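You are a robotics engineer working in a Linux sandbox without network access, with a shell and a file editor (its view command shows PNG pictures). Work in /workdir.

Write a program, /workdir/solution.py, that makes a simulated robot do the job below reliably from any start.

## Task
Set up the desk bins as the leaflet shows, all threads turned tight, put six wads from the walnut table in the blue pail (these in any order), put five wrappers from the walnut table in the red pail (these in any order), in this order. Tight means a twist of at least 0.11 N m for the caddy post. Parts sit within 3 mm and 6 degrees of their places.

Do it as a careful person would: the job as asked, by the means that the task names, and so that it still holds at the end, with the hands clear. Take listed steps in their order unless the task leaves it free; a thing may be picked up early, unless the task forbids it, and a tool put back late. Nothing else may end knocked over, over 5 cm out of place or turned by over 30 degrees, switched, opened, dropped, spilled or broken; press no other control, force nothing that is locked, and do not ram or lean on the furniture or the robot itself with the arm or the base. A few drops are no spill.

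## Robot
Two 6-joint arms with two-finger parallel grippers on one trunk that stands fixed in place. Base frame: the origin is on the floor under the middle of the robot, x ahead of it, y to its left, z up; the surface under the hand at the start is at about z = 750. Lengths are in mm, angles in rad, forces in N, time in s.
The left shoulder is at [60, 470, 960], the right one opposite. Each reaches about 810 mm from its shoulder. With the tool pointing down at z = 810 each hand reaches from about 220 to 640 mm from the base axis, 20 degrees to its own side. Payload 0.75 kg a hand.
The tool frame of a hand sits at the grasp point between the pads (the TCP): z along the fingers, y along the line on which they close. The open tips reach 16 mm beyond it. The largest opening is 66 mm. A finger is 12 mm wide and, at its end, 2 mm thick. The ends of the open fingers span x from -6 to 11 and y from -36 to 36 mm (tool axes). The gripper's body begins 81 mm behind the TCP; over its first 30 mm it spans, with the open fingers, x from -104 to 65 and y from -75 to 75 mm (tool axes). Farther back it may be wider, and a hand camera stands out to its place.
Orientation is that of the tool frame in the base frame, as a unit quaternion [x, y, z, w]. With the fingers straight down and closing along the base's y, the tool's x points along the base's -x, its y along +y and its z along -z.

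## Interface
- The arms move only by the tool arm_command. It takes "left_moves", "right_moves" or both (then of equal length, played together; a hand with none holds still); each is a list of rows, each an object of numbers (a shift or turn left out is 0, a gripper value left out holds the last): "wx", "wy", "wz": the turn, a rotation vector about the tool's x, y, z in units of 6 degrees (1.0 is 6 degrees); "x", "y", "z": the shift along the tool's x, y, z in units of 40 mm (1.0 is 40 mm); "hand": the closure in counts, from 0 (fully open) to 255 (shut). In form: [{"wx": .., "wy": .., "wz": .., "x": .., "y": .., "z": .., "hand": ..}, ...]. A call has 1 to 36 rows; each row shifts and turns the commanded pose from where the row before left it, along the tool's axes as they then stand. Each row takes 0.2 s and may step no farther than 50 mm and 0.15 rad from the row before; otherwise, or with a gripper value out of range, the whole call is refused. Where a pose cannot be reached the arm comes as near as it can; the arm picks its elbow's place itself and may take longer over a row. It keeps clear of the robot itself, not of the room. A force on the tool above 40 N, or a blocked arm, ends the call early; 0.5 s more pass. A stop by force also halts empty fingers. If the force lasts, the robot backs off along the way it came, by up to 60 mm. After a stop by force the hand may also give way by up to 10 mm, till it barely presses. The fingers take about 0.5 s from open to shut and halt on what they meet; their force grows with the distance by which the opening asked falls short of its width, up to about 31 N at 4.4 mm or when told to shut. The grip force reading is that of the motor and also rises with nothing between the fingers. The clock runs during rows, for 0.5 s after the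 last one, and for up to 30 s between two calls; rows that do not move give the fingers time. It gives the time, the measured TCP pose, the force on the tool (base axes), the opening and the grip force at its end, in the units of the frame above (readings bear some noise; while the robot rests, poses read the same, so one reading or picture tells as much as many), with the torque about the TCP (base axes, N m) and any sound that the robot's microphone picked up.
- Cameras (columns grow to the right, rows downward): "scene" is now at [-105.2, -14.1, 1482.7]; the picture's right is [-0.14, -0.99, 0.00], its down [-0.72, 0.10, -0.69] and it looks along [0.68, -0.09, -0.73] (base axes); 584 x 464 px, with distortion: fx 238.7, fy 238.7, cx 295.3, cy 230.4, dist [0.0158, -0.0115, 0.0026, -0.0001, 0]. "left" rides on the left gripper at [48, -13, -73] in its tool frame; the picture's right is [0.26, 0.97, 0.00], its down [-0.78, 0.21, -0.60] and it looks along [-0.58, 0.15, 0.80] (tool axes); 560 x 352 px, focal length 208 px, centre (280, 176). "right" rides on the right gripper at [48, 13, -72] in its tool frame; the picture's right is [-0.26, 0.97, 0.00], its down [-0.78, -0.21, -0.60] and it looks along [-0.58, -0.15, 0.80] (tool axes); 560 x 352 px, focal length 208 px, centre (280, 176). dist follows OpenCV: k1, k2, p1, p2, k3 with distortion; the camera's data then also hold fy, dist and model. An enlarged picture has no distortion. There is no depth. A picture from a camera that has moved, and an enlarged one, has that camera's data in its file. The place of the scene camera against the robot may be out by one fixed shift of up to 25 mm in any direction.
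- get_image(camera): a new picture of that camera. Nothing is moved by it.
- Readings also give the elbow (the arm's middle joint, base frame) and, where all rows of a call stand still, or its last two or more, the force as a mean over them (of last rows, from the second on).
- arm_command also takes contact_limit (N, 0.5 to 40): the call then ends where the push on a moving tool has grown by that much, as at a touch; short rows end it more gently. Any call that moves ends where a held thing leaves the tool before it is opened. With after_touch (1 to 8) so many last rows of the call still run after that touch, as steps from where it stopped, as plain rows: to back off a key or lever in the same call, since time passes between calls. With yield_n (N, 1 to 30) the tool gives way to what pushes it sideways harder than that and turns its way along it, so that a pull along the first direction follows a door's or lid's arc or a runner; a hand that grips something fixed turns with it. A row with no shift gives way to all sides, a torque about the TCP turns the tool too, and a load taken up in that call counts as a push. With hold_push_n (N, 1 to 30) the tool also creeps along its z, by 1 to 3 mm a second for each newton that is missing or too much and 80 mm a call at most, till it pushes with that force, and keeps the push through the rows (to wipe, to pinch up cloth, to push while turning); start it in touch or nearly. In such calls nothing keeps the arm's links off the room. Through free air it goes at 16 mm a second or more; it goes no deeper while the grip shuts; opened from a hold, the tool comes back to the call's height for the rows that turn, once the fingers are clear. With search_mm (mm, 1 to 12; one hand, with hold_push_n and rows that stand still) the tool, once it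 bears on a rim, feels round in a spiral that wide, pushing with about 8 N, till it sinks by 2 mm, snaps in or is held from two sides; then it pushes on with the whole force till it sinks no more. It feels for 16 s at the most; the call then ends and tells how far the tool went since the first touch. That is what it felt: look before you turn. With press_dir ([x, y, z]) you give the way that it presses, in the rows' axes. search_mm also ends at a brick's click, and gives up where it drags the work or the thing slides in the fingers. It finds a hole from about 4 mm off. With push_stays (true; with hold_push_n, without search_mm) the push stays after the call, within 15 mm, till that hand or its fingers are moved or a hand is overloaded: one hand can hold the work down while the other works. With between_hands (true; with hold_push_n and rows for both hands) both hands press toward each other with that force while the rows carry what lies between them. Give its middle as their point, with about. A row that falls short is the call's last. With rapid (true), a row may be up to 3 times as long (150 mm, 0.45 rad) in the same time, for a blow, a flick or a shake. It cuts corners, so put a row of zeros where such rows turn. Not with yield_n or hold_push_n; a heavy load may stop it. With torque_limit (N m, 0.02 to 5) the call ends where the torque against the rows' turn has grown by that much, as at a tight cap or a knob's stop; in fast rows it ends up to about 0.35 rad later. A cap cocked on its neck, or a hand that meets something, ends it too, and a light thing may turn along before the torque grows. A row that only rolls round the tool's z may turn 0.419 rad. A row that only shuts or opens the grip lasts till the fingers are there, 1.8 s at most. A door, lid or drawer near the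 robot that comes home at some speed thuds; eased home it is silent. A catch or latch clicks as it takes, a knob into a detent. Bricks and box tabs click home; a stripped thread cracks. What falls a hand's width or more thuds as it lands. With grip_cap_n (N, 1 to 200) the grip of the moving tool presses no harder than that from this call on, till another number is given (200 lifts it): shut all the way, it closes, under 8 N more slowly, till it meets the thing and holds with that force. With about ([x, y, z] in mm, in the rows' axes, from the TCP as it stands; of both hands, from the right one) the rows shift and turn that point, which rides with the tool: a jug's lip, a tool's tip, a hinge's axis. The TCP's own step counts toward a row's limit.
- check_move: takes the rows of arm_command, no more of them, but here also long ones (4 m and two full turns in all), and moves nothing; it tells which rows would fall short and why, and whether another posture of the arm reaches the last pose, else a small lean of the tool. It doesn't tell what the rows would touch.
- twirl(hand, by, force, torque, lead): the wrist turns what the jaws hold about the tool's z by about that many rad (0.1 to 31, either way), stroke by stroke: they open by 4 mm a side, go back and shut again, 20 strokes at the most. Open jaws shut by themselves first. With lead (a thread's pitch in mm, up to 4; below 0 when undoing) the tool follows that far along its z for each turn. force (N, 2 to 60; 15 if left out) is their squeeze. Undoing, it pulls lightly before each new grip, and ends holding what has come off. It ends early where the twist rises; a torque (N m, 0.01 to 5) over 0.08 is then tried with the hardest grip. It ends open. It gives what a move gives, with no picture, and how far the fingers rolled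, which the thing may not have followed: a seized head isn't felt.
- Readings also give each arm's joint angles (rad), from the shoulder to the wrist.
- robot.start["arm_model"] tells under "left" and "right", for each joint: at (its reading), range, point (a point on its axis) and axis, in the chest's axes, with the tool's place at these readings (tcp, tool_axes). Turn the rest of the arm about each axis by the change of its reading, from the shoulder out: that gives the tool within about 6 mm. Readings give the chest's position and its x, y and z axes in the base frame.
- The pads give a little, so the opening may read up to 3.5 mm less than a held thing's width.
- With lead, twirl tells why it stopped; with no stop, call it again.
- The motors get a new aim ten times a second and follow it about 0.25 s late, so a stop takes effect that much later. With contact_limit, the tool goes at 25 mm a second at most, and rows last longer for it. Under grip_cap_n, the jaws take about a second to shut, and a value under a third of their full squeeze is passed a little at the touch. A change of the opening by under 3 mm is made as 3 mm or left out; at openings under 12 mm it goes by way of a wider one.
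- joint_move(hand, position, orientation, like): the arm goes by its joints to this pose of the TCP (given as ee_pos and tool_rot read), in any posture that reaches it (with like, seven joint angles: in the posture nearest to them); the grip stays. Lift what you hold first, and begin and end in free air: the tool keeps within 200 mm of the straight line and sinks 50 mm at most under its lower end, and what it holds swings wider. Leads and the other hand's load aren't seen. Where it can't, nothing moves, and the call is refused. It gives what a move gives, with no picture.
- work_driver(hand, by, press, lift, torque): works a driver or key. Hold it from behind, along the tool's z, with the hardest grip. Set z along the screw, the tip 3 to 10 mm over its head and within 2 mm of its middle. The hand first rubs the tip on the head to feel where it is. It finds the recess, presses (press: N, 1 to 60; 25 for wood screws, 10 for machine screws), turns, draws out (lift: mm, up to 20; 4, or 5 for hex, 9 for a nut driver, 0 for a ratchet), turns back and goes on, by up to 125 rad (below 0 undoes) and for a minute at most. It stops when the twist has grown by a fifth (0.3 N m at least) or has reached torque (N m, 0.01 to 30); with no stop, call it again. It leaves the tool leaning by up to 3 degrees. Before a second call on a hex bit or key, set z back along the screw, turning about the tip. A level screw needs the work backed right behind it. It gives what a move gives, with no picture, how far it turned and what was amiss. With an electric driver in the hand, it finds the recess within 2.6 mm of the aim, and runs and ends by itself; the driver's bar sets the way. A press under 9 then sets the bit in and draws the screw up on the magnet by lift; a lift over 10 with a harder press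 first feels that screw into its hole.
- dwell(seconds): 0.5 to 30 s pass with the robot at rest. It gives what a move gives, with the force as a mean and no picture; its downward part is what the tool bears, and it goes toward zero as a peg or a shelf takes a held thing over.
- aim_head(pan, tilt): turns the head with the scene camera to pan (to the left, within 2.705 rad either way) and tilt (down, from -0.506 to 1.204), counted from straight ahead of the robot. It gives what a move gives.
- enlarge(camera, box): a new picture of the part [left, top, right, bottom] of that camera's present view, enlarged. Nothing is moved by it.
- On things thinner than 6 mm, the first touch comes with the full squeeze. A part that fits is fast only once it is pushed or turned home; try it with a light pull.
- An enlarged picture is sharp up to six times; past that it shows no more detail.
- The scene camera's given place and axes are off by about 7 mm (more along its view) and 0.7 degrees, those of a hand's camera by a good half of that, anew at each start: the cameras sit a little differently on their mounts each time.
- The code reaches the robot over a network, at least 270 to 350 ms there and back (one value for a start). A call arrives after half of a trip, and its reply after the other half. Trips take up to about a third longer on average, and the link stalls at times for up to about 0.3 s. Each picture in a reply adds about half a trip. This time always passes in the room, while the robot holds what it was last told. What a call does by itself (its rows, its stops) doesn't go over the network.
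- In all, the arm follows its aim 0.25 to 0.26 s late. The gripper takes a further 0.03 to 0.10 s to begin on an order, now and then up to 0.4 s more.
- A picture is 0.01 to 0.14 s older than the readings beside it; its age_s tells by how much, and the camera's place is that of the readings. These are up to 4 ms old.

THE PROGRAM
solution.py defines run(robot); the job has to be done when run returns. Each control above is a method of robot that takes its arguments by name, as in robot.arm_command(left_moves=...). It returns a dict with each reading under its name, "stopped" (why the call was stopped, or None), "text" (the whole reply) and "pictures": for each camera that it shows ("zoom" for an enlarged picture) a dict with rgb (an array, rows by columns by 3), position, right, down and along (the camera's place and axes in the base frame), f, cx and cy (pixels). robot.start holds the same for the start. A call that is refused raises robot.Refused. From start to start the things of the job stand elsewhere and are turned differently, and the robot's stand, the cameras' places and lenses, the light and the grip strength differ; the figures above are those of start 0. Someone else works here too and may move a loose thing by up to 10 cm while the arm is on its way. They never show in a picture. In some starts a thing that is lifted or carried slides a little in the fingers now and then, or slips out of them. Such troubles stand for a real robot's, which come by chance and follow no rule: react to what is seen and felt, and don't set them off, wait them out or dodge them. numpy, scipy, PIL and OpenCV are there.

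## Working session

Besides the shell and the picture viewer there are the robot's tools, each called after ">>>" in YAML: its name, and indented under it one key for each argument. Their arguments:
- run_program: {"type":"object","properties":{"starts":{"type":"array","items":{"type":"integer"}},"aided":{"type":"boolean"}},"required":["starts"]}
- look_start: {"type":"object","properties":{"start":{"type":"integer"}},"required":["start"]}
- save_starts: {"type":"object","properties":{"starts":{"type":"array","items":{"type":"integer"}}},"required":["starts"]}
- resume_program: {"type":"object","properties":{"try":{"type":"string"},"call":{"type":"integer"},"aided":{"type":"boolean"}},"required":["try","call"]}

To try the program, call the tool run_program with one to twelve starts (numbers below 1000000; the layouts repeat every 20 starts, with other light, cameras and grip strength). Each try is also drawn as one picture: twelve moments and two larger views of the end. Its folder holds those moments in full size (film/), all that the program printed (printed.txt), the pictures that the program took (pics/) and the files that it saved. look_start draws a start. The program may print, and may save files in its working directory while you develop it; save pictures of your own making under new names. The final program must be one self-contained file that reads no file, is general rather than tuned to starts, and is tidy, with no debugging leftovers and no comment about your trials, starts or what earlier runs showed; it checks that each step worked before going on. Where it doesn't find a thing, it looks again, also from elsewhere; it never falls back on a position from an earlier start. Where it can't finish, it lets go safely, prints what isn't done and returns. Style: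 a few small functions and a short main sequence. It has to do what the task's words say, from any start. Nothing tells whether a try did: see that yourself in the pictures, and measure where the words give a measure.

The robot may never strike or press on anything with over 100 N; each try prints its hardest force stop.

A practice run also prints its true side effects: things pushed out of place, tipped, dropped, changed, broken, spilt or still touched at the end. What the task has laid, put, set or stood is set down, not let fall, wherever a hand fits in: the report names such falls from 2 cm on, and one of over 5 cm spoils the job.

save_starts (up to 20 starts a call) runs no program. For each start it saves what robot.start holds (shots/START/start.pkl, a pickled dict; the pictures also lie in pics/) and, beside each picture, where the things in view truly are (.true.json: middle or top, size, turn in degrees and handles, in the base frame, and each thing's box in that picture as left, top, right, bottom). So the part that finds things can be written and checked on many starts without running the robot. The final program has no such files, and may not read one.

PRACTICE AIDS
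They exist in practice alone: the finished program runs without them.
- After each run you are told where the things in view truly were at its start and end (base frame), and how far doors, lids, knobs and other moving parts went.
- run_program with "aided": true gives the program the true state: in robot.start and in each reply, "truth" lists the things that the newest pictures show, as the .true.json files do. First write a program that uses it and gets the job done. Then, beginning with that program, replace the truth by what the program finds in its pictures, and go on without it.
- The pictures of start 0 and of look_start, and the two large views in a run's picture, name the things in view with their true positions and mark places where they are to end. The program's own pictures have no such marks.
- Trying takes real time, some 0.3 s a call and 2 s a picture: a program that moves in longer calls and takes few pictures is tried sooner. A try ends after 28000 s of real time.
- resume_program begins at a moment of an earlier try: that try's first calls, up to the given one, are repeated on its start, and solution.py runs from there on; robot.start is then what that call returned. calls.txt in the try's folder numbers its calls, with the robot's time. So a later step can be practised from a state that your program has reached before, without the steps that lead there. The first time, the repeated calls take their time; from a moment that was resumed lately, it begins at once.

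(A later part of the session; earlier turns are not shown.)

```bash
cd /workdir; cat src/70_*.py
```

```text
# ---------------------------------------------------------------- taking and setting down

STAND_OFF = 65.0
LEANS = np.arange(-60, 61, 10) * DEG
ALL_ROUND = np.arange(0, 360, 15) * DEG


@dataclass(eq=False)
class Grips:
    """Poses of the tool in a part's frame, the opening to come with, the widths that mean a hold, and each pose's cost.

    With sweep, the fingertips shut gently and stay on the table, to catch a thing that is widest at its foot.
    """
    poses: np.ndarray
    opening: float
    widths: tuple
    costs: np.ndarray = 0.0
    sweep: bool = False
    margin: float = 3.0

    def __post_init__(self):
        self.costs = self.costs + 1.5 * np.arccos(np.clip(-self.poses[:, 2, 2], -1, 1)) ** 2

    def upright(self):
        return Grips(self.poses[self.poses[:, 2, 2] < -0.99], self.opening, self.widths)


def from_above(places, leans=LEANS):
    """Tool poses at these places that close along their y, either way round, and lean about it."""
    return (np.reshape(places, (-1, 1, 1, 4, 4)) @ DOWN @ spin(Z, np.array([[0], [np.pi]])) @ spin(Y, leans)).reshape(-1, 4, 4)


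def all_round(radius, z, slope=0.0):
    return spin(Z, ALL_ROUND) @ slide(0, radius, z) @ spin(X, -slope)


def resting(poses, opening, height):
    """The tool poses, raised till the lower fingertip is at this height."""
    tips = apply(poses, block((-3.5, 8), (-opening / 2 - 2, opening / 2 + 2), (16,)))
    return slide(z=height - tips[..., 2].min(1)) @ poses


def litter_grips(turns):
    turn, offset = block(turns, (-5, 0, 5)).T
    poses = resting(from_above(slide(offset) @ spin(Z, turn)), 66, 2.5)
    return Grips(poses, 66, (12, 58), np.repeat(0.8 * turn ** 2 + abs(offset) / 30, 2 * len(LEANS)), sweep=True)


def sign_grips(side):
    """By an upper corner, with the hand leaning far out to that side and its camera low."""
    poses = slide(25 * side, 0, 41) @ spin(Z, np.pi * (side > 0)) @ DOWN @ spin(Y, np.array([-52, -56, -60]) * DEG)
    return Grips(poses, 13, (1.5, 7), np.array([1, 0, 0]), margin=0)


GRIPS = {'pail': Grips(from_above(all_round(56.2, 113, 4.4 * DEG), LEANS[1:-1]), 30, (0.3, 9)),
         'ring': Grips(resting(from_above(all_round(57.6, 0)), 0, 2), 34, (5, 16)),
         'knob': Grips(from_above(all_round(0, 24)[:12], LEANS[1:-1]), 62, (33, 43)),
         'post': Grips(from_above(all_round(0, 92)[:12], LEANS[2:-2]), 46, (17, 25)),
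         'sign': sign_grips(1),
         'wad': litter_grips(np.arange(-90, 76, 15) * DEG),
         'wrapper': litter_grips(np.arange(-30, 31, 10) * DEG)}


def grips_of(part):
    return BY_ONE_WALL if part is CADDY else GRIPS[part.name.split()[-1]]


def merits(bench, arm, part, place, grips, wanted):
    """How well each wanted grip serves with the part at this place; minus infinity where it does not."""
    merit = np.full(len(grips.poses), -np.inf)
    rows = np.flatnonzero(wanted)
    angles = arm.angles_for(place @ grips.poses[rows, None] @ slide(z=[0, -25, -STAND_OFF]))
    free = leeway(angles).min(1) * (np.ptp(angles, axis=1).max(1) < 1)
    rows, angles, free = rows[free > 0.02], angles[free > 0.02], free[free > 0.02]
    gaps = bench.room({part: place}).clearance(arm, angles, grips.opening, enough=12).reshape(-1, 3).min(1)
    merit[rows] = np.where(gaps > grips.margin, gaps / 12 + 2 * np.minimum(free, 0.3), -np.inf)
    return merit


def choose(bench, part, grips, arms, places=None, start=None):
    """The best arm, grip and place for taking the part from where it is, or from start, to one of the places; or None."""
    options = []
    for arm in arms:
        merit = merits(bench, arm, part, bench.poses[part] if start is None else start, grips, np.ones(len(grips.poses)))
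        merit += bench.chance.normal(0, 0.15 * min(bench.failures, 3), len(merit)) - grips.costs
        best = np.isfinite(merit) & (merit >= np.sort(merit)[-min(len(merit), 400 // len([0] if places is None else places) + 20)])
        for place in [None] if places is None else places:
            total = merit if place is None else merit + merits(bench, arm, part, place, grips, best)
            options.append((total.max(), arm, grips.poses[total.argmax()], place))
    merit, *choice = max(options, key=lambda option: option[0])
    return choice if np.isfinite(merit) else None


def choose_along(bench, part, grips, track):
    """The best arm and grip for leading the part along a track of poses; or None."""
    options = []
    for arm in bench.arms:
        jumps = abs(np.diff(arm.angles_for(track[:, None] @ grips.poses), axis=0)).max((0, 2))
        merit = np.where(jumps < 0.6, bench.chance.normal(0, 0.15 * min(bench.failures, 3), len(jumps)) - grips.costs, -np.inf)
        for place in track:
            merit += 2 * merits(bench, arm, part, place, grips, np.isfinite(merit)) / len(track)
        options.append((merit.max(), arm, grips.poses[merit.argmax()]))
    merit, *choice = max(options, key=lambda option: option[0])
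    return choice if np.isfinite(merit) else None


def examine(bench, arm, part):
    """Measures a part with the hand's camera; tells whether it was where it had been thought to be."""
    guess = bench.poses[part]
    if part.name in ('wad', 'wrapper'):
        view = arm.look(apply(guess, circle(70, 10)))
        found = TableMap(view, guess[0, 3] + np.array([-75, 75]), guess[1, 3] + np.array([-75, 75]), bench.kit()).litter()
        pose = min((pose for name, pose in found if name == part.name), key=lambda pose: distance(pose, guess), default=None)
        if pose is None:
            bench.decoys.append(guess)
        else:
            pose = on_table(*pose[:2, 3], yaw_of(guess) + (part.name == 'wrapper') * wrap(2 * (yaw_of(pose) - yaw_of(guess))) / 2)
    else:
        view, shape = arm.look(apply(guess, part.corners * [1.2, 1.2, 1])), bench.shape(part)
        if part in SIGNS:  # the hand's camera sees it edge on, and tells only how far ahead it is
            pose = match(bench.look(apply(guess, circle(60, 20))), shape, guess)
            pose = pose if pose is None else fit([(view, shape)], pose, AHEAD, (6, 3, 1.5))[0]
        else:
            pose = match(view, shape, guess)
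    if pose is None:
        if part is not CADDY:
            del bench.poses[part]
        raise Trouble(f'the {part.name} is no longer where it was')
    bench.poses[part] = pose
    return distance(pose, guess) < 15 and abs(wrap(yaw_of(pose) - yaw_of(guess))) < 20 * DEG


def close_in(bench, arm, part, grips, grip):
    """Brings the open fingers round the part and shuts them; gives False if it has moved and must be thought over."""
    park(bench, but=arm)
    arm.grip(66)
    travel(bench, arm, arm.angles_for(bench.poses[part] @ grip @ slide(z=-STAND_OFF)))
    if not examine(bench, arm, part):
        return False
    tool = bench.poses[part] @ grip
    arm.grip(grips.opening)
    arm.go(tool @ slide(z=-28))
    arm.settle(tool @ slide(z=-28), 3.5 if grips.sweep else 1.5)
    arm.go(tool, 8, contact_limit=10)
    if np.linalg.norm(change_between(arm.pose, tool)[:3]) > (13 if grips.sweep else 7):
        arm.go(tool @ slide(z=-STAND_OFF))
        raise Trouble(f'the fingers met something on their way to the {part.name}')
    if grips.sweep:
        arm.follow([arm.angles_for(tool)], 4, push=10)
    arm.load, arm.load_pose = part, inverse(arm.pose) @ bench.poses.pop(part)
    arm.grip(0, grip_cap_n=9 if grips.sweep else 200)
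    if not grips.widths[0] < arm.opening < grips.widths[1]:
        release(bench, arm, grips.opening)
        raise Trouble(f'the fingers missed the {part.name}')
    return True


def take(bench, arm, part, grips, grip):
    if not close_in(bench, arm, part, grips, grip):
        return False
    start, width = arm.pose, arm.opening
    if arm.go(slide(z=15) @ start, 6) or arm.opening < max(grips.widths[0], width - 4):
        arm.go(start, 6, contact_limit=8)
        release(bench, arm, grips.opening)
        raise Trouble(f'the {part.name} did not come up')
    if part.sunk:
        arm.go(slide(z=part.sunk + 15) @ start, 10)
    return True


def between(start, end, count=12):
    return np.array([nudged(start, share * change_between(start, end)) for share in np.linspace(0, 1, count)])


def lead_to(bench, part, grips, goal):
    """Slides the part to the goal without lifting it; gives False if no grip serves all the way."""
    choice = choose_along(bench, part, grips, between(bench.poses[part], goal))
    if choice and close_in(bench, choice[0], part, grips, choice[1]):
        arm = choice[0]
        arm.follow(arm.angles_for(between(arm.pose @ arm.load_pose, goal) @ inverse(arm.load_pose)), 12)
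        release(bench, arm, grips.opening)
        bench.poses[part] = goal
    return bool(choice)


def release(bench, arm, opening):
    """Lets go of the load where it is and backs out."""
    arm.relax()
    bench.poses[arm.load], arm.load = arm.pose @ arm.load_pose, None
    arm.back_out(opening)


def locate_load(bench, arm, sunk=0.0):
    """Measures how the part lies in the hand, with the hand's camera and the scene camera together."""
    part, guess = replace(arm.load, sunk=sunk), arm.pose @ arm.load_pose
    corners = apply(guess, part.corners * 1.15)
    sights = [(arm.look(corners), part), (bench.look(corners), part)]
    spread = np.r_[4, 4, 4, 0.1, 0.1, 0.1]
    pose, share = fit(sights, guess, spread, (6, 4, 2, 1.2))
    if share < 0.55:
        pose, share = fit(sights, pose, 2 * spread, (16, 10, 6, 4, 2, 1.2))
    if share < 0.4:
        raise Trouble(f'the {part.name} is not seen in the hand')
    arm.load_pose = inverse(arm.pose) @ pose


def holding(arm, place, above=0.0):
    """The tool's pose that has the load so far above a place."""
    return slide(z=above) @ place @ inverse(arm.load_pose)


def set_down(bench, arm, place):
    opening = grips_of(arm.load).opening
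    travel(bench, arm, arm.angles_for(holding(arm, place, 22)))
    if arm.load in LOOSE:
        locate_load(bench, arm)
        arm.go(holding(arm, place, 12))
    arm.go(holding(arm, place, -1.5 if arm.load in LOOSE else 7), 8, contact_limit=8)
    release(bench, arm, opening)


def free_spots(bench, part, near, keep_out=None):
    """Bare places on the table for the part, the nearest to a point first."""
    spots = bench.map.bare_spots(min(part.radius + 12, 70))
    points = np.insert(spots, 2, TABLE + 10, axis=1)[:, None]
    spots = spots[bench.room({part: None}).gaps(points, 120, 0)[:, 0] > part.radius + 22]
    spots = spots[(spots[:, 0] > PLATFORM_X + part.radius + 25) & (spots[:, 0] < 700)]
    if keep_out is not None:
        spots = spots[depth_in(keep_out, spots) < -part.radius]
    return spots[np.argsort(np.linalg.norm(spots - near, axis=1))]


def shift_to(bench, part, spots, suits):
    """Moves the part to the first of the spots where it can be put so that it suits; gives False if there is none."""
    start, grips, refused = bench.poses[part], grips_of(part), []
    arms = [arm for arm in bench.arms if choose(bench, part, grips, [arm])]
    for spot in spots if arms else ():
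        if len(refused) < 25 and all(np.linalg.norm(spot - other) > 35 for other in refused):
            places = [place for place in on_table(*spot, yaw_of(start) + ALL_ROUND[::3]) if suits(place)]
            choice = choose(bench, part, grips, arms, places) if places else None
            if choice:
                arm, grip, place = choice
                if take(bench, arm, part, grips, grip):
                    set_down(bench, arm, place)
                return True
            refused.append(spot)
    return False


def in_easy_reach(arm, spots, farthest=540):
    away = np.linalg.norm(spots - arm.shoulder[:2, 3], axis=1)
    return (away > 270) & (away < farthest)


def pick_for(bench, part, grips, arm, places=None):
    """Takes the part with a grip that serves for one of the places, setting it down on the way if need be."""
    for _ in range(5):
        if arm.load is part:
            return
        if part not in bench.poses:
            raise Trouble(f'the {part.name} is not to be seen')
        choice = choose(bench, part, grips, [arm], places)
        if choice:
            take(bench, arm, part, grips, choice[1])
            continue
        for farthest in () if part.sunk else (540, 600, 660, 700):
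            spots = free_spots(bench, part, bench.poses[part][:2, 3])
            if shift_to(bench, part, spots[in_easy_reach(arm, spots, farthest)], lambda place: choose(bench, part, grips, [arm], places, place)):
                break
        else:
            raise Trouble(f'there is no way to take the {part.name}')
    raise Trouble(f'the {part.name} could not be taken')


def best_place(bench, arm, places):
    """The place that is best to reach with the load as it is held."""
    grip = Grips(inverse(arm.load_pose)[None], grips_of(arm.load).opening, ())
    return max(places, key=lambda place: merits(bench, arm, arm.load, place, grip, [True])[0])


def hand_over(bench, giver, taker, grips, meeting, place):
    """The taker takes the giver's load in the air, with a grip that serves for the place."""
    part = giver.load
    travel(bench, giver, giver.angles_for(holding(giver, meeting)))
    locate_load(bench, giver)
    giver.settle(holding(giver, meeting), 1.5)
    bench.poses[part] = giver.pose @ giver.load_pose
    choice = choose(bench, part, grips, [taker], place[None])
    if not (choice and close_in(bench, taker, part, grips, choice[1])):
        raise Trouble(f'the {part.name} cannot be handed over')
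    release(bench, giver, grips.opening)
    del bench.poses[part]
```

```bash
cd /workdir; cat src/80_*.py src/85_*.py src/90_*.py
```

```text
# ---------------------------------------------------------------- the leaflet's steps

SEARCH = [(0, 0), (2, 0), (-2, 0), (0, 2), (0, -2), (2.5, 2.5), (-2.5, -2.5), (2.5, -2.5), (-2.5, 2.5)]
STROKE = 2.85
PAIL_IN_WELL = replace(GRIPS['pail'].upright(), widths=(0.3, 16))
TIGHT = 0.21  # N m as it is read, with the wrist's friction in it


def seat(bench, part):
    return bench.poses[CADDY] @ SEATS[part]


def any_way_round(place):
    return place @ spin(Z, ALL_ROUND[::2])


def height_above(arm, place):
    return (arm.pose @ arm.load_pose - place)[2, 3]


def check_caddy(bench, arm):
    """Looks where the caddy is, past the loaded hand; gives how it has moved."""
    caddy, shape = bench.poses[CADDY], bench.shape(CADDY)
    views = arm.look(apply(caddy, shape.corners)), bench.look(apply(caddy, shape.corners))
    for view in views:
        view.hidden |= cv2.dilate(view.silhouette(arm.load, arm.pose @ arm.load_pose), disc(7))
    seen, share = fit([(view, shape) for view in views], caddy, ON_TABLE)
    if share < 0.45:
        raise Trouble('the caddy is no longer where it was')
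    bench.place_caddy(seen)
    return seen @ inverse(caddy)


def line_up(bench, arm, place, above):
    """Holds the load square, so far above its place on the caddy; gives that place as it is now seen."""
    park(bench)
    aside = 0.15 * (place - seat(bench, POST))[:2, 3]
    travel(bench, arm, arm.angles_for(holding(arm, slide(*aside) @ place, above + 10)))
    locate_load(bench, arm)
    place = check_caddy(bench, arm) @ place
    arm.go(holding(arm, place, above))
    arm.settle(holding(arm, place, above))
    return place


def push_down(arm, place, above, force):
    """Lowers the load to so far above its place and then bears on it; gives how high it has stayed."""
    arm.go(holding(arm, place, above), 4)
    arm.follow([arm.angles_for(holding(arm, place, above))], 5, push=force)
    return height_above(arm, place)


def put_in(bench, arm, place, mouth, force=3, depth=8):
    """Brings the load past the mouth of its seat, which is so far above its place; it tries round about if it bears on the rim.

    Gives the place where it has gone in.
    """
    place = line_up(bench, arm, place, mouth + 6)
    for shift in SEARCH:
        aim = slide(*shift) @ place
        arm.go(holding(arm, aim, mouth + 4), 6)
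        if push_down(arm, aim, mouth - depth, force) < mouth - depth + 3.5:
            return aim
        arm.go(holding(arm, aim, mouth + 6), 6)
    raise Trouble(f'the {arm.load.name} does not go into its place')


def hook_in(bench, arm, place, mouth, tip):
    """Puts one side of the load in first, tipped so far toward the hand; then draws it against the seat's wall and levels it."""
    to_hand = unit(inverse(arm.load_pose)[:3, 3] * [1, 1, 0])
    tipped = nudged(slide(z=arm.load.radius * abs(tip)), np.r_[0, 0, 0, tip * np.cross([0, 0, 1], to_hand)])
    entry, drawn = slide(*-3 * to_hand) @ tipped, slide(*1.5 * to_hand)
    place = put_in(bench, arm, place @ entry, mouth, 2, 6) @ inverse(entry)
    arm.go(holding(arm, place @ drawn @ tipped, mouth - 6), 3)
    arm.go(holding(arm, place @ drawn, mouth - 6), 3)
    return place


def snap_home(arm, tool):
    """Bears down from this pose ever harder; tells whether a snap was heard."""
    for force in (12, 18, 24, 30, 35):
        if arm.snapped or arm.follow([arm.angles_for(tool)], 5, push=force):
            break
    arm.relax()
    return arm.snapped


def let_go(bench, arm):
    """Lets go of the load and looks whether it has stayed in its seat."""
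    part = arm.load
    release(bench, arm, grips_of(part).opening)
    bench.mounted.add(part)
    park(bench)
    bench.survey()
    pose = match(bench.look(apply(seat(bench, part), part.corners)), bench.shape(part), seat(bench, part))
    if pose is None or distance(pose, seat(bench, part)) > 6:
        bench.mounted.remove(part)
        raise Trouble(f'the {part.name} has not stayed in its seat')


def stand_in(bench, arm, places, mouth, tip=0):
    """Puts the load in its seat, straight or tipped, and lets go once it is seen to be down."""
    place = best_place(bench, arm, places)
    place = hook_in(bench, arm, place, mouth, tip) if tip else put_in(bench, arm, place, mouth)
    push_down(arm, place, 1, 0)
    locate_load(bench, arm, hidden_foot(arm.load))
    if height_above(arm, place) + arm.load.radius * tilt_of(arm.pose @ arm.load_pose) > 9:
        arm.go(holding(arm, place, mouth + 6), 6)
        raise Trouble(f'the {arm.load.name} does not go all the way down')
    let_go(bench, arm)


def screw_tight(arm):
    """Turns the load clockwise, stroke by stroke, till the twist holds; gives how far it has turned."""
    turned, twists = 0.0, []
    for _ in range(40):
        if arm.angles[5] > STROKE - 0.15:
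            arm.grip(36)
            arm.roll(-STROKE, 0.4)
            arm.grip(0)
        before = arm.angles[5]
        if 0 < len(twists) < 5 or np.mean(twists[-3:] or 0) > 0.1:
            arm.roll(before + 0.13, 0.07)
            twists.append(arm.twist)
        else:
            twists = [0.0] if arm.roll(STROKE, 0.3, torque_limit=0.06) else []
        turned += arm.angles[5] - before
        if len(twists) > 3 and np.mean(twists[-3:]) > TIGHT:
            return turned
    raise Trouble('the post does not come tight')


def arm_to_mount(bench, part):
    """The arm that holds the part, or is nearer to its seat, or to the part itself where that hardly differs."""
    return min(bench.arms, key=lambda arm: -1 if arm.load is part else distance(arm.shoulder, seat(bench, part))
               + 0.15 * distance(arm.shoulder, bench.poses.get(part, WORKPLACE)))


def mount_post(bench):
    arm = bench.right
    pick_for(bench, POST, GRIPS['post'].upright(), arm, any_way_round(seat(bench, POST)))
    places = seat(bench, POST) @ spin(Z, np.arange(0, 360, 5) * DEG)
    put_in(bench, arm, places[abs(arm.angles_for(holding(arm, places))[:, 5] + STROKE - 0.2).argmin()], 14)
    screw_tight(arm)
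    let_go(bench, arm)


def mount_knob(bench):
    arm, places = arm_to_mount(bench, KNOB), any_way_round(seat(bench, KNOB))
    pick_for(bench, KNOB, GRIPS['knob'], arm, places)
    arm.snapped = False
    place = put_in(bench, arm, best_place(bench, arm, places), 11, 6)
    if not snap_home(arm, holding(arm, place)):
        arm.go(holding(arm, place, 25), 6)
        raise Trouble('the knob does not snap home')
    let_go(bench, arm)


def sight_owl(bench, pail):
    """Measures a pail's pose with its yaw; an owl that does not show is taken to be on the far side."""
    view = bench.look(apply(bench.poses[pail], pail.corners))
    pose, share = fit([(view, bench.shape(pail))], bench.poses[pail], ON_TABLE)
    if share < 0.5:
        raise Trouble(f'the {pail.name} is no longer where it was')
    owl = find_owl(view, pose)
    bench.poses[pail] = pose @ spin(Z, np.pi / 2 - yaw_of(pose)) if owl is None else owl
    return owl is not None


def mount_pail(bench, pail):
    arm, grips, places = arm_to_mount(bench, pail), GRIPS['pail'], any_way_round(seat(bench, pail))
    if pail in bench.poses and sight_owl(bench, pail) and choose(bench, pail, grips, [arm], places[:1]):
        places = places[:1]
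    pick_for(bench, pail, grips, arm, places)
    stand_in(bench, arm, places, WELL_TOP - PLATE)


def face_front(bench, pail, slack):
    """Turns the pail in its well till its owl looks to the front."""
    for _ in range(8):
        park(bench)
        seen = sight_owl(bench, pail)
        turn = wrap(yaw_of(seat(bench, pail)) - yaw_of(bench.poses[pail])) if seen else 120 * DEG
        if abs(turn) < slack:
            return
        slack = 2.5 * DEG
        for share in (1, 0.5):
            if lead_to(bench, pail, PAIL_IN_WELL, bench.poses[pail] @ spin(Z, share * turn)):
                break
    raise Trouble(f"the {pail.name}'s owl does not come to the front")


def owls_to_front(bench, slack):
    for pail in (BLUE_PAIL, RED_PAIL):
        face_front(bench, pail, slack)


def lay_ring(bench, ring):
    arm, places = arm_to_mount(bench, ring), any_way_round(seat(bench, ring))
    pick_for(bench, ring, GRIPS['ring'], arm, places)
    stand_in(bench, arm, places, 12, -8 * DEG)


def press_ring(bench, ring):
    """The open fingers go into the ring as a cone, so that they push it straight down."""
    arm = arm_to_mount(bench, ring)
    tools = seat(bench, ring) @ from_above(all_round(0, -3)[:12], np.zeros(1))
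    angles = arm.angles_for(tools)
    gaps = bench.room(dict.fromkeys((ring, BLUE_PAIL, RED_PAIL))).clearance(arm, angles, 66, enough=15)
    tool = tools[np.argmax(gaps / 15 + np.minimum(leeway(angles), 0.3) - 0.05 * abs(angles[:, 5] - arm.angles[5]))]
    arm.grip(66)
    travel(bench, arm, arm.angles_for(tool @ slide(z=-45)))
    examine(bench, arm, ring)
    tool = bench.poses[ring] @ inverse(seat(bench, ring)) @ tool
    arm.snapped = False
    arm.go(tool, 6)
    snapped = snap_home(arm, tool)
    arm.grip(45)
    arm.go(tool @ slide(z=-50))
    if not snapped:
        raise Trouble(f'the {ring.name} does not snap home')


def mount_sign(bench, sign):
    """The right hand takes it from the rack; the left one puts the blue sign in, as only it has room there."""
    arm, place = bench.left if sign is BLUE_SIGN else bench.right, seat(bench, sign)
    meeting = seat(bench, POST) @ slide(0, -70, 205)
    if arm.load is not sign:
        pick_for(bench, sign, GRIPS['sign'], bench.right, (meeting if arm is bench.left else place)[None])
    if arm.load is not sign:
        hand_over(bench, bench.right, arm, sign_grips(-1), meeting, place)
    stand_in(bench, arm, [place], SLOT_TOP - PLATE, 8 * DEG)


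# ---------------------------------------------------------------- the litter

DEPTHS = np.arange(-45, 46, 5)
LOOKOUTS = on_table(*np.transpose([(520, 0), (340, 290), (340, -290), (600, 280), (600, -280), (360, 540), (360, -540), (620, 540), (620, -540)]))


def way_into(bench, arm, pail, opening):
    """The tool's pose in the middle of the pail's mouth, and how deep it can go from there with this opening."""
    mouth = seat(bench, pail) @ slide(z=124)
    lean, roll = block(np.arange(0, 41, 8) * DEG, ALL_ROUND).T
    tools = slide(*mouth[:3, 3]) @ spin(Z, arm.bearing(mouth)) @ DOWN @ spin(Y, -lean) @ spin(Z, roll)
    angles = arm.angles_for(tools[:, None] @ slide(z=DEPTHS))
    gaps = bench.room().clearance(arm, angles, opening, load_points(arm), 8).reshape(len(tools), -1)
    steps = ((leeway(angles) > 0.05) & (gaps > 6)).cumprod(1).sum(1)
    best = np.argmax(steps - 0.5 * abs(angles[:, 0, 5] - arm.angles[5]))
    if DEPTHS[steps[best] - 1] < -15 or not steps[best]:
        raise Trouble(f'the {arm.side} hand does not reach into the {pail.name}')
    return tools[best], DEPTHS[steps[best] - 1]


def put_in_pail(bench, arm, pail):
    """Lowers the load into the pail as far as the fingers have room, and lets go."""
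    opening = min(arm.opening + 10, 66)
    mouth, depth = way_into(bench, arm, pail, opening)
    park(bench)
    travel(bench, arm, arm.angles_for(mouth @ slide(z=DEPTHS[0])))
    mouth = check_caddy(bench, arm) @ mouth
    arm.go(mouth @ slide(z=depth), 10)
    if arm.opening < grips_of(arm.load).widths[0]:
        raise Trouble(f'a {arm.load.name} has slipped out')
    arm.grip(opening)
    arm.load = None
    arm.go(mouth @ slide(z=-35))
    arm.grip(66)


def look_down_on(bench, place):
    """Seeks litter round a place with the nearer hand's camera."""
    arm = min(bench.arms, key=lambda arm: distance(arm.shoulder, place))
    angles = views_onto(bench, arm, place, 35 * DEG, (300, 380), 40)
    if len(angles):
        park(bench, but=arm)
        travel(bench, arm, angles[distance(arm.true_frames(angles)[-1] @ arm.mount, place).argmin()])
        view, span = arm.look(apply(place, circle(170, 0))), np.array([-190, 190])
        bench.note_litter(TableMap(view, place[0, 3] + span, place[1, 3] + span, bench.kit(), whole_table=True))


def easiest_piece(bench, name, arms):
    """The nearest piece of this kind that the first of the arms can take, or else the second; with the arm and the grip."""
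    for arm in arms:
        for piece in sorted(bench.litter(name), key=lambda piece: distance(bench.poses[piece], arm.shoulder)):
            choice = choose(bench, piece, GRIPS[name], [arm])
            if choice:
                return piece, *choice[:2]
    return None


def take_litter(bench, name, arms):
    """Takes a piece of this kind; where none is known, it looks again, and then with the hands' cameras."""
    if not bench.litter(name):
        park(bench)
        bench.survey()
    for lookout in (*LOOKOUTS, None):
        choice = easiest_piece(bench, name, arms)
        if choice:
            piece, arm, grip = choice
            return take(bench, arm, piece, GRIPS[name], grip)
        if lookout is not None:
            look_down_on(bench, lookout)
    raise Trouble(f'no further {name} is to be had')


def bin_piece(bench, name, pail):
    arms = bench.arms if pail is BLUE_PAIL else bench.arms[::-1]
    for _ in range(4):
        for arm in arms:
            if arm.load:
                return put_in_pail(bench, arm, pail)
        take_litter(bench, name, arms)
    raise Trouble(f'the {name} could not be taken')


# ---------------------------------------------------------------- the job

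def recover(bench):
    """Feels what the hands still hold, takes the empty ones aside and looks at the table anew."""
    for arm in bench.arms:
        if arm.load and arm.grip(0) < grips_of(arm.load).widths[0]:
            arm.load = None
    park(bench)
    bench.survey()


def attempt(bench, step, *arguments):
    for tries_left in range(7, -1, -1):
        try:
            return step(bench, *arguments)
        except Trouble:
            bench.failures += 1
            recover(bench)
            if not tries_left:
                raise


def refine_calibration(bench):
    for arm in bench.arms:
        calibrate(bench, arm, 5, 40)


STEPS = (('look round', get_ready),
         ('bring the caddy within reach', fetch_caddy),
         ('calibrate the arms', refine_calibration),
         ('screw the post tight', mount_post),
         ('snap the knob on', mount_knob),
         ('put the blue pail in', mount_pail, BLUE_PAIL),
         ('put the red pail in', mount_pail, RED_PAIL),
         ('turn the owls to the front', owls_to_front, 2.5 * DEG),
         ('lay the yellow ring on', lay_ring, YELLOW_RING),
         ('snap the yellow ring home', press_ring, YELLOW_RING),
         ('lay the green ring on', lay_ring, GREEN_RING),
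         ('snap the green ring home', press_ring, GREEN_RING),
         ('check the owls', owls_to_front, 3.5 * DEG),
         ('put the red sign in', mount_sign, RED_SIGN),
         ('put the blue sign in', mount_sign, BLUE_SIGN),
         ('check the owls again', owls_to_front, 4 * DEG),
         *((f'put wad {k + 1} in the blue pail', bin_piece, 'wad', BLUE_PAIL) for k in range(6)),
         *((f'put wrapper {k + 1} in the red pail', bin_piece, 'wrapper', RED_PAIL) for k in range(5)))


def run(robot):
    bench = Bench(robot)
    for number, (_, step, *arguments) in enumerate(STEPS):
        try:
            attempt(bench, step, *arguments)
        except Trouble as trouble:
            print(f'Stopped, as {trouble}. Not done:', '; '.join(name for name, *_ in STEPS[number:]))
            break
    park(bench)
```

```bash
cd /workdir; cat dev/build.py dev/whole.py dev/rs.sh dev/tr.sh dev/pic.py dev/ed.py dev/off.py dev/tail.py; cat dev/base.py | head -120
```

```text
#!/usr/bin/env python3
# build.py [experiment.py [runs/NNN_startS/stateK.pkl]]
import sys,glob,base64,zlib,re
s=''.join(open(f).read() for f in sorted(glob.glob('/workdir/src/*.py')))
if len(sys.argv)>1:
    r='None'
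    if len(sys.argv)>2:
        r=repr((int(re.findall(r'state(\d+)',sys.argv[2])[0]),base64.b64encode(zlib.compress(open(sys.argv[2],'rb').read())).decode()))
    s+=open('/workdir/dev/tail.py').read()+f'RESUME={r}\n'+open(sys.argv[1]).read()
open('/workdir/solution.py','w').write(s.rstrip()+'\n');compile(s,'s','exec')
def run(robot):
  try:
    b=begin(robot);steps(b,FIRST);park(b);b.look(apply(b.poses[CADDY],b.shape(CADDY).corners));say('DONE')
  except SystemExit: pass
FIRST=0
#!/bin/bash
# rs.sh RUN STATE FIRST [LAST]
sed "s/^FIRST=0/FIRST=$3/; s/steps(b,FIRST)/steps(b,FIRST,${4:-99})/" dev/whole.py > /tmp/x.py; python3 dev/build.py /tmp/x.py runs/$1/state$2.pkl
#!/bin/bash
# tr.sh RUN FROM TO [brief]
awk -F'[][]' -v a=$2 -v b=$3 '$2>=a && $2<=b' /workdir/runs/$1/trace.txt | grep -v "> examine\|= close_in\|= shift_to\|> release\|\]    joint" | if [ -n "$4" ]; then grep -v "settle" | awk '!/arm_c/ || /stopped|out of|sound|click/'; else cat; fi | sed 's/ \+/ /g; s/; the commanded pose.*//' | cut -c1-${W:-210}
#!/usr/bin/env python3
# pic.py RUN:CALL ... [cols]  -> /tmp/m.png of the enlarged pictures (or fit overlays with f prefix) of these calls
import sys,glob,cv2,numpy as np,os
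ims=[];cols=3;W=int(os.environ.get('W',480))
for a in sys.argv[1:]:
    if ':' not in a: cols=int(a);continue
    run,cs=a.split(':')
    for c in cs.split(','):
        if c[0]=='f':
            L=[cv2.imread(f) for f in sorted(glob.glob(f'/workdir/runs/{run}/fit{int(c[1:]):04d}_*.jpg'))]
        else:
            calls=[int(l.split()[0]) for l in open(f'/workdir/runs/{run}/calls.txt') if 'enlarge' in l]
            P=sorted(glob.glob(f'/workdir/runs/{run}/pics/*_zoom.png'),key=lambda f:int(os.path.basename(f).split('_')[0]))
            calls=calls[len(calls)-len(P):]
            L=[(255*(cv2.imread(P[calls.index(int(c))])/255.)**.75).astype(np.uint8)]
        for im in L:
            im=cv2.resize(im,(W,int(W*im.shape[0]/im.shape[1])),interpolation=cv2.INTER_AREA);cv2.putText(im,c,(4,16),0,.55,(0,255,0),2);ims.append(im)
h=max(i.shape[0] for i in ims);cols=min(cols,len(ims));M=np.zeros((-(-len(ims)//cols)*h,cols*W,3),np.uint8)
for k,i in enumerate(ims): M[k//cols*h:k//cols*h+i.shape[0],k%cols*W:k%cols*W+W]=i
if os.path.exists('/tmp/m.png'): os.remove('/tmp/m.png')
cv2.imwrite('/tmp/m.png',M)
def sub(f,a,b,n=1):
    import glob
    p,=glob.glob('/workdir/src/'+f+'*');s=open(p).read();assert s.count(a)>=1,(f,a);assert n!=1 or s.count(a)==1,('many',f,a);open(p,'w').write(s.replace(a,b))
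exec(open('/workdir/dev/mksight.py').read().split("if __name__")[0])
np.set_printoptions(precision=2)
def state(run,n): return Up(open(f'runs/{run}/state{n}.pkl','rb')).load()
def refit_inputs(run,n,P=None):
    V,guess,a,k=pickle.load(open(f'runs/{run}/fit{n:04d}.pkl','rb'));P=P or pics(run);views=[]
    for pose,f,c,h in V:
        j=max((q for q in P if q<=n and abs(P[q]['f']-f)<1e-6 and abs(P[q]['cx']-.5-c[0])<1e-6));v=View(P[j],pose);v.hidden=cv2.imdecode(h,0);views.append(v)
    return views,guess,a,k
def bench_at(run,n):
    d=state(run,n);b=Bench.__new__(Bench);arms=[]
    for x in d.pop('arms'):
        a=Arm.__new__(Arm);vars(a).update(x);arms.append(a)
    vars(b).update(d);b.left,b.right=b.arms=tuple(arms);return b
def hand_view(arm,pic,opening=66):
    arm.opening=opening;arm.angles=joint_angles(inverse(arm.shoulder)@camera_pose(pic)@inverse(arm.given_mount))
    return arm.hide(View(pic,arm.pose@nudged(arm.mount,arm.error[11:])))
def overview_at(run,n,b,P=None):
    P=P or pics(run);return View(stitch([P[n],P[n+1],P[n+2]]),b.wide['pose'])


# ================================================================ development hooks
import pickle, base64, zlib, time, traceback, functools
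np.set_printoptions(suppress=True, linewidth=200, precision=1)
NAMES={'bin caddy':CADDY,'blue pail':BLUE_PAIL,'red pail':RED_PAIL,'caddy post':POST,'carrying knob':KNOB,'yellow pail ring':YELLOW_RING,'green pail ring':GREEN_RING,'blue sign':BLUE_SIGN,'red sign':RED_SIGN,'rack':RACK}
LOGF=open('trace.txt','w')
class Spy:
    def __init__(s,robot,n=0): s.r=robot;s.start=robot.start;s.Refused=robot.Refused;s.n=n;s.last=robot.start;s.truth=None
    def __getattr__(s,name):
        f=getattr(s.r,name)
        def call(**k):
            s.n+=1
            r=f(**k);s.last=r
            if r.get('truth') and r.get('pictures'): s.truth=r['truth']
            if name not in('enlarge','get_image','check_move'):
                side=k.get('hand') or ('left' if 'left_moves' in k else 'right');rows=k.get(side+'_moves',[])
                o={a:b for a,b in k.items() if a not in('left_moves','right_moves','hand','position','orientation')}
                extra=[l for l in r['text'].split('\n') if not l.startswith(('stops so far','left joints','right joints','left_','right_','time_s','chest','head','truth'))]
                log(f"   {name[:5]} {side[0]} n={len(rows)} {o or ''} p={np.array(r[side+'_ee_pos'])} F={np.array(r[side+'_contact_force'])} w={r[side+'_grip_width']} t={r['time_s']}",*[e[:260] for e in extra])
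            return r
        return call
SPY=None
def log(*a): print(f'[{SPY.n}]',*a,file=LOGF,flush=True)
def say(*a): log('##',*a);print(f'[{SPY.n}]',*a)
def show(x):
    if isinstance(x,Part): return x.name
    if isinstance(x,Arm): return x.side
    if isinstance(x,np.ndarray) and x.shape==(4,4): return f"<{x[:3,3]} y{yaw_of(x)/DEG:.1f} t{min(tilt_of(x),np.pi-tilt_of(x))/DEG:.1f}>"
    if isinstance(x,np.ndarray): return str(x) if x.size<8 else f'a{x.shape}'
    if isinstance(x,(tuple,list)): return '('+','.join(show(y) for y in x[:4])+')'
    if isinstance(x,(float,np.floating)): return f'{x:.2f}'
    if isinstance(x,(int,str,bool,np.bool_)) or x is None: return str(x)
    return '.'
def traced(f,enter=False):
    @functools.wraps(f)
    def g(*a,**k):
        if enter: log('>',f.__name__,*[show(x) for x in a if not isinstance(x,Bench)])
        t=time.process_time()
        try: r=f(*a,**k)
        except Trouble as e:
            log('!',f.__name__,e);raise
        if not enter or r is not None: log('=',f.__name__,*[show(x) for x in a if not isinstance(x,Bench)],'->',show(r),f'{time.process_time()-t:.1f}s')
        return r
    return g
_fit=fit
DUMP=[p.name for p in (*LOOSE,CADDY)]
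def fit(sights,guess,*a,**k):
    pose,share=_fit(sights,guess,*a,**k)
    if isinstance(sights[0][1],Part):
        if sights[0][0].rgb.shape[1]<900:
            log('  fit',sights[0][1].name,show(pose),'d',change_between(guess,pose)/[1,1,1,DEG,DEG,DEG],f'share {share:.2f}')
            if DUMP and sights[0][1].name in DUMP: pickle.dump(([(v.pose,v.f,v.centre,cv2.imencode('.png',v.hidden)[1]) for v,_ in sights],guess,a,k),open(f'fit{SPY.n:04d}.pkl','wb'))
            for j,(v,part) in enumerate(sights):
                im=(255*(np.clip(v.rgb[:,:,::-1],0,255)/255.)**.7).astype(np.uint8);im[v.hidden>0]//=2
                for c,P,n in outline(v,part,pose):
                    for u in v.project(apply(pose,P)):
                        if np.all(abs(u)<3000): cv2.circle(im,tuple(int(round(q*16)) for q in u),9,(255,255,255),-1,cv2.LINE_AA,4)
                cv2.imwrite(f'fit{SPY.n:04d}_{j}.jpg',im)
    return pose,share
_settle=Arm.settle
def settle(self,pose,*a,**k):
    n=SPY.n;d0=change_between(pose,self.pose)/[1,1,1,DEG,DEG,DEG];r=_settle(self,pose,*a,**k)
    log('  settle',d0,'->',change_between(pose,self.pose)/[1,1,1,DEG,DEG,DEG],SPY.n-n);return r
Arm.settle=settle
class Pk(pickle.Pickler):
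    def persistent_id(s,o):
        if isinstance(o,Part): return next((('n',k) for k,v in NAMES.items() if v is o),('s',o.name,id(o)))
        if isinstance(o,Spy): return ('r',)
class Up(pickle.Unpickler):
    made={}
    def persistent_load(s,i):
        return NAMES[i[1]] if i[0]=='n' else SPY if i[0]=='r' else s.made.setdefault(i,scrap(i[1]))
def checkpoint(b,tag):
    v=lambda w:dict(f=w.f,cx=w.centre[0]+.5,cy=w.centre[1]+.5,shape=w.rgb.shape,pose=w.pose)
    d={k:x for k,x in vars(b).items() if k not in('left','right','arms','wide','map')}
    d['wide']=v(b.wide);d['arms']=[dict(vars(a),wide=v(a.wide)) for a in b.arms]
    with open(f'state{SPY.n}.pkl','wb') as f: Pk(f).dump(d)
    log('checkpoint',tag,SPY.n)
def restore(blob):
    import io
    d=Up(io.BytesIO(zlib.decompress(base64.b64decode(blob)))).load()
    v=lambda w:View(dict(w,rgb=np.zeros(w['shape'],np.uint8)),w['pose'])
    b=Bench.__new__(Bench);arms=[]
    for x in d.pop('arms'):
        a=Arm.__new__(Arm);a.snapped=False;vars(a).update(x);a.wide=v(a.wide);a.read(SPY.start);arms.append(a)
    vars(b).update(d);b.wide=v(b.wide);b.left,b.right=b.arms=tuple(arms);b.map=None
    if not any(a.load for a in arms) and all(abs(a.home-a.angles).max()<.06 for a in arms): b.survey()
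    return b
def begin(robot):
    global SPY
    SPY=Spy(robot,RESUME[0] if RESUME else 0)
    for n in TRACE:
        if n in globals(): globals()[n]=traced(globals()[n],True)
    return restore(RESUME[1]) if RESUME else Bench(SPY)
TRACE='hook_in lead_to sight_owl push_down put_in screw_tight calibrate close_in set_down release shift_to pick_for fetch_caddy clear_lane drag_once hand_over examine snap_home put_in_pail way_into take_litter recover look_down_on'.split()

def steps(b,first,last=99):
    for name,f,*a in STEPS[first:last]:
        log('STEP',name);guarded(b,attempt,f,*a);checkpoint(b,name)
_attempt=attempt
def attempt(b,f,*a):
    @functools.wraps(f)
    def g(b,*a):
        try: return f(b,*a)
        except Trouble as e:
            say('trouble',f.__name__,*map(show,a),':',e);checkpoint(b,'trouble');raise
    return _attempt(b,g,*a)
def guarded(b,f,*a):
    try: return f(b,*a)
    except Exception as e:
        say('FAILED',f.__name__,repr(e) if isinstance(e,Trouble) else traceback.format_exc()[-900:]);checkpoint(b,'failed');raise SystemExit
import numpy as np, pickle, time, cv2
from scipy.spatial.transform import Rotation as Rot
LOG=[]
def unit(v): v=np.asarray(v,float);return v/np.linalg.norm(v)
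def rotv(v): return Rot.from_rotvec(np.asarray(v,float)).as_matrix()
def down(yaw=0,lean=0,leandir=0):
    """tool down, yawed; fingers leaning out toward azimuth leandir"""
    R=Rot.from_euler('z',yaw,degrees=True).as_matrix()@np.diag([-1.,1,-1])
    a=np.radians(leandir)
    return rotv(np.array([np.sin(a),-np.cos(a),0])*np.radians(lean))@R
SH={'left':np.array([60,470,960.]),'right':np.array([60,-470,960.])}
def wristd(side,p,R): return np.linalg.norm(np.asarray(p)-200*R[:,2]-SH[side])
def azim(side,p): d=np.asarray(p)[:2]-SH[side][:2];return np.degrees(np.arctan2(d[1],d[0]))
class Arm:
    def __init__(s,robot,side):
        s.robot=robot;s.side=side;s.read(robot.start);s.cp=s.p.copy();s.cR=s.R.copy()
    def read(s,r):
        s.p=np.array(r[s.side+'_ee_pos']);s.R=Rot.from_quat(r[s.side+'_tool_rot']).as_matrix();s.last=r
        s.q=np.array(r[s.side+'_joint angles']);s.F=np.array(r[s.side+'_contact_force']);s.w=r[s.side+'_grip_width']
    def rows(s,p,R,step=40,rstep=.14,hand=None):
        rv=Rot.from_matrix(s.cR.T@R).as_rotvec()
        n=int(max(1,np.ceil(np.linalg.norm(p-s.cp)/step),np.ceil(np.linalg.norm(rv)/rstep)))
        out=[];d=(p-s.cp)/n;Rk=s.cR.copy()
        for k in range(n):
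            t=Rk.T@d/40;w=np.degrees(rv/n)/6
            row=dict(x=t[0],y=t[1],z=t[2],wx=w[0],wy=w[1],wz=w[2])
            if hand is not None: row['hand']=hand
            out.append({k:float(v) for k,v in row.items()});Rk=Rk@rotv(rv/n)
        return out
    def send(s,rows,**kw):
        r=s.robot.arm_command(**{s.side+'_moves':rows},**kw);s.read(r);return r
    def go(s,p,R=None,hand=None,step=40,quiet=False,**kw):
        p=np.array(p,float);R=s.cR if R is None else R
        rows=s.rows(p,R,hand=hand,step=step)
        r=s.send(rows,**kw)
        s.cp=p;s.cR=R
        odd=[l for l in r['text'].split('\n') if not l.startswith(('time_s','left_','right_','chest','head','left joints','right joints'))]
        if not quiet or odd or r['stopped']: print(s.side,len(rows),'cmd',p.round(1),'err',(s.p-p).round(1),'rot',np.degrees(Rot.from_matrix(s.R@R.T).as_rotvec()).round(1),r['stopped'],'F',s.F,'w',s.w,'t',r['time_s'],odd)
        if r['stopped'] or any('reach' in l for l in odd): s.cp=s.p.copy();s.cR=s.R.copy()
        return r
    def grip(s,hand,**kw):
        r=s.send([dict(hand=hand)],**kw);print(s.side,'grip',hand,s.w,r[s.side+'_grasp_force'],r['stopped']);return r
    def pic(s,box=None,tag=''):
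        r=s.robot.get_image(camera=s.side) if box is None else s.robot.enlarge(camera=s.side,box=[float(b) for b in box])
        p=list(r['pictures'].values())[0]
        LOG.append(dict(cam=s.side,tag=tag,box=box,pic=p,read={k:v for k,v in s.last.items() if k not in('pictures','text')},cp=s.cp.copy(),cR=s.cR.copy(),truth=r.get('truth')))
        return p
def scene(robot,box=None,tag='',arm=None):
    r=robot.get_image(camera='scene') if box is None else robot.enlarge(camera='scene',box=[float(b) for b in box])
    p=list(r['pictures'].values())[0]
    LOG.append(dict(cam='scene',tag=tag,box=box,pic=p,truth=r.get('truth'),read=None if arm is None else {k:v for k,v in arm.last.items() if k not in('pictures','text')}))
    return p
def proj(pic,P):
    d=np.asarray(P,float)-pic['position'];z=d@pic['along']
    return np.stack([pic['cx']+pic['f']*(d@pic['right'])/z,pic['cy']+pic['f']*(d@pic['down'])/z],-1)
def boxat(pic,P,w):
    u,v=proj(pic,P);H,W=pic['rgb'].shape[:2];h=w*H/W
    u=np.clip(u,w/2,W-w/2);v=np.clip(v,h/2,H-h/2)
    return [u-w/2,v-h/2,u+w/2,v+h/2]
def save(robot):
    pickle.dump(dict(log=LOG,start=robot.start),open('log.pkl','wb'))
def truth(robot,name):
    return [t for t in robot.start['truth'] if t['name']==name and 'centre' in t][0]
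CAMP={'left':np.array([48,-13,-73.]),'right':np.array([48,13,-72.])}
def lookpose(side,target,dist,yaw,lean,leandir=None,pitch=20):
    """tool pose with the target at dist from the camera, pitch degrees off the tool axis toward the fingers"""
    R=down(yaw,lean,yaw if leandir is None else leandir)
    c=CAMP[side];h=-unit([c[0],c[1],0])
    d=h*np.sin(np.radians(pitch))+np.array([0,0,1])*np.cos(np.radians(pitch))
    return np.asarray(target,float)-R@(c+d*dist),R
```

View /workdir/start0/pics/000_scene.png

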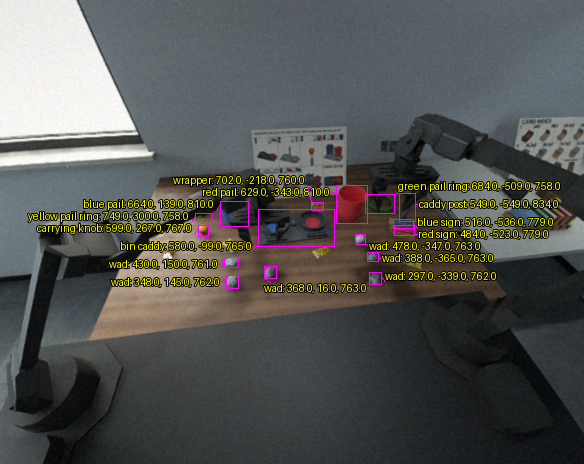

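```bash
cd /workdir; for s in 36 37 38 39; do echo == $s; grep -a "##\|STEP" runs/052_start$s/trace.txt | cut -c1-170; done; grep -n "close_in" runs/048_start3/trace.txt | head -5
```

```text
== 36
[0] STEP look round
[50] STEP bring the caddy within reach
[59] ## trouble fetch_caddy : the fingers missed the wrapper
[76] ## trouble fetch_caddy : the wrapper did not come up
[105] ## trouble fetch_caddy : the fingers missed the wad
[122] ## trouble fetch_caddy : the wad did not come up
[139] ## trouble fetch_caddy : the wad did not come up
[154] ## trouble fetch_caddy : the fingers missed the wad
[181] ## trouble fetch_caddy : the fingers missed the wad
[196] ## trouble fetch_caddy : the fingers missed the wad
[202] ## FAILED attempt Trouble('the fingers missed the wad')
== 37
[0] STEP look round
[50] STEP bring the caddy within reach
[107] STEP calibrate the arms
[131] STEP screw the post tight
[186] STEP snap the knob on
[210] ## trouble mount_knob : the knob does not snap home
[234] ## trouble mount_knob : the knob does not snap home
[242] ## trouble mount_knob : the knob is not seen in the hand
[265] ## trouble mount_knob : the knob does not snap home
[289] ## trouble mount_knob : the knob does not snap home
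[297] ## trouble mount_knob : the knob is not seen in the hand
[304] ## trouble mount_knob : the knob is not seen in the hand
[311] ## trouble mount_knob : the knob is not seen in the hand
[316] ## FAILED attempt Trouble('the knob is not seen in the hand')
== 38
[0] STEP look round
[52] STEP bring the caddy within reach
[89] ## trouble fetch_caddy : the wrapper has slipped out of the fingers
[180] ## trouble fetch_caddy : the wrapper has slipped out of the fingers
[218] STEP calibrate the arms
[243] STEP screw the post tight
[296] STEP snap the knob on
[331] STEP put the blue pail in
[339] ## trouble mount_pail blue pail : the fingers met something on their way to the blue pail
[382] STEP put the red pail in
[418] STEP turn the owls to the front
[434] STEP lay the yellow ring on
[463] ## trouble lay_ring yellow ring : the yellow ring does not go all the way down
[469] ## trouble lay_ring yellow ring : the left arm has no clear way
[475] ## trouble lay_ring yellow ring : the left arm has no clear way
[481] ## trouble lay_ring yellow ring : the left arm has no clear way
[487] ## trouble lay_ring yellow ring : the left arm has no clear way
[493] ## trouble lay_ring yellow ring : the left arm has no clear way
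[518] ## trouble lay_ring yellow ring : the yellow ring does not go all the way down
[543] ## trouble lay_ring yellow ring : the yellow ring does not go all the way down
[549] ## FAILED attempt Trouble('the yellow ring does not go all the way down')
== 39
[0] STEP look round
[50] STEP bring the caddy within reach
[71] ## trouble fetch_caddy : the fingers missed the wrapper
[88] ## trouble fetch_caddy : the wrapper did not come up
[117] ## trouble fetch_caddy : the wrapper did not come up
[148] ## trouble fetch_caddy : the wad did not come up
[226] STEP calibrate the arms
[251] STEP screw the post tight
[251] ## trouble mount_post : there is no way to take the post
[255] ## trouble mount_post : there is no way to take the post
[259] ## trouble mount_post : there is no way to take the post
[263] ## trouble mount_post : there is no way to take the post
[267] ## trouble mount_post : there is no way to take the post
[271] ## trouble mount_post : there is no way to take the post
[275] ## trouble mount_post : there is no way to take the post
[279] ## trouble mount_post : there is no way to take the post
[283] ## FAILED attempt Trouble('there is no way to take the post')
4:[611] > close_in left wad . <[ 0.   0.  19.6] y-15.0 t10.0>
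13:[617] = close_in left wad . <[ 0.   0.  19.6] y-15.0 t10.0> -> True 0.1s
28:[625] > close_in left wad . <[ 0.   0.  18.5] y180.0 t0.0>
36:[630] = close_in left wad . <[ 0.   0.  18.5] y180.0 t0.0> -> True 0.2s
51:[638] > close_in left wad . <[ 0.   0.  19.6] y-165.0 t10.0>
```

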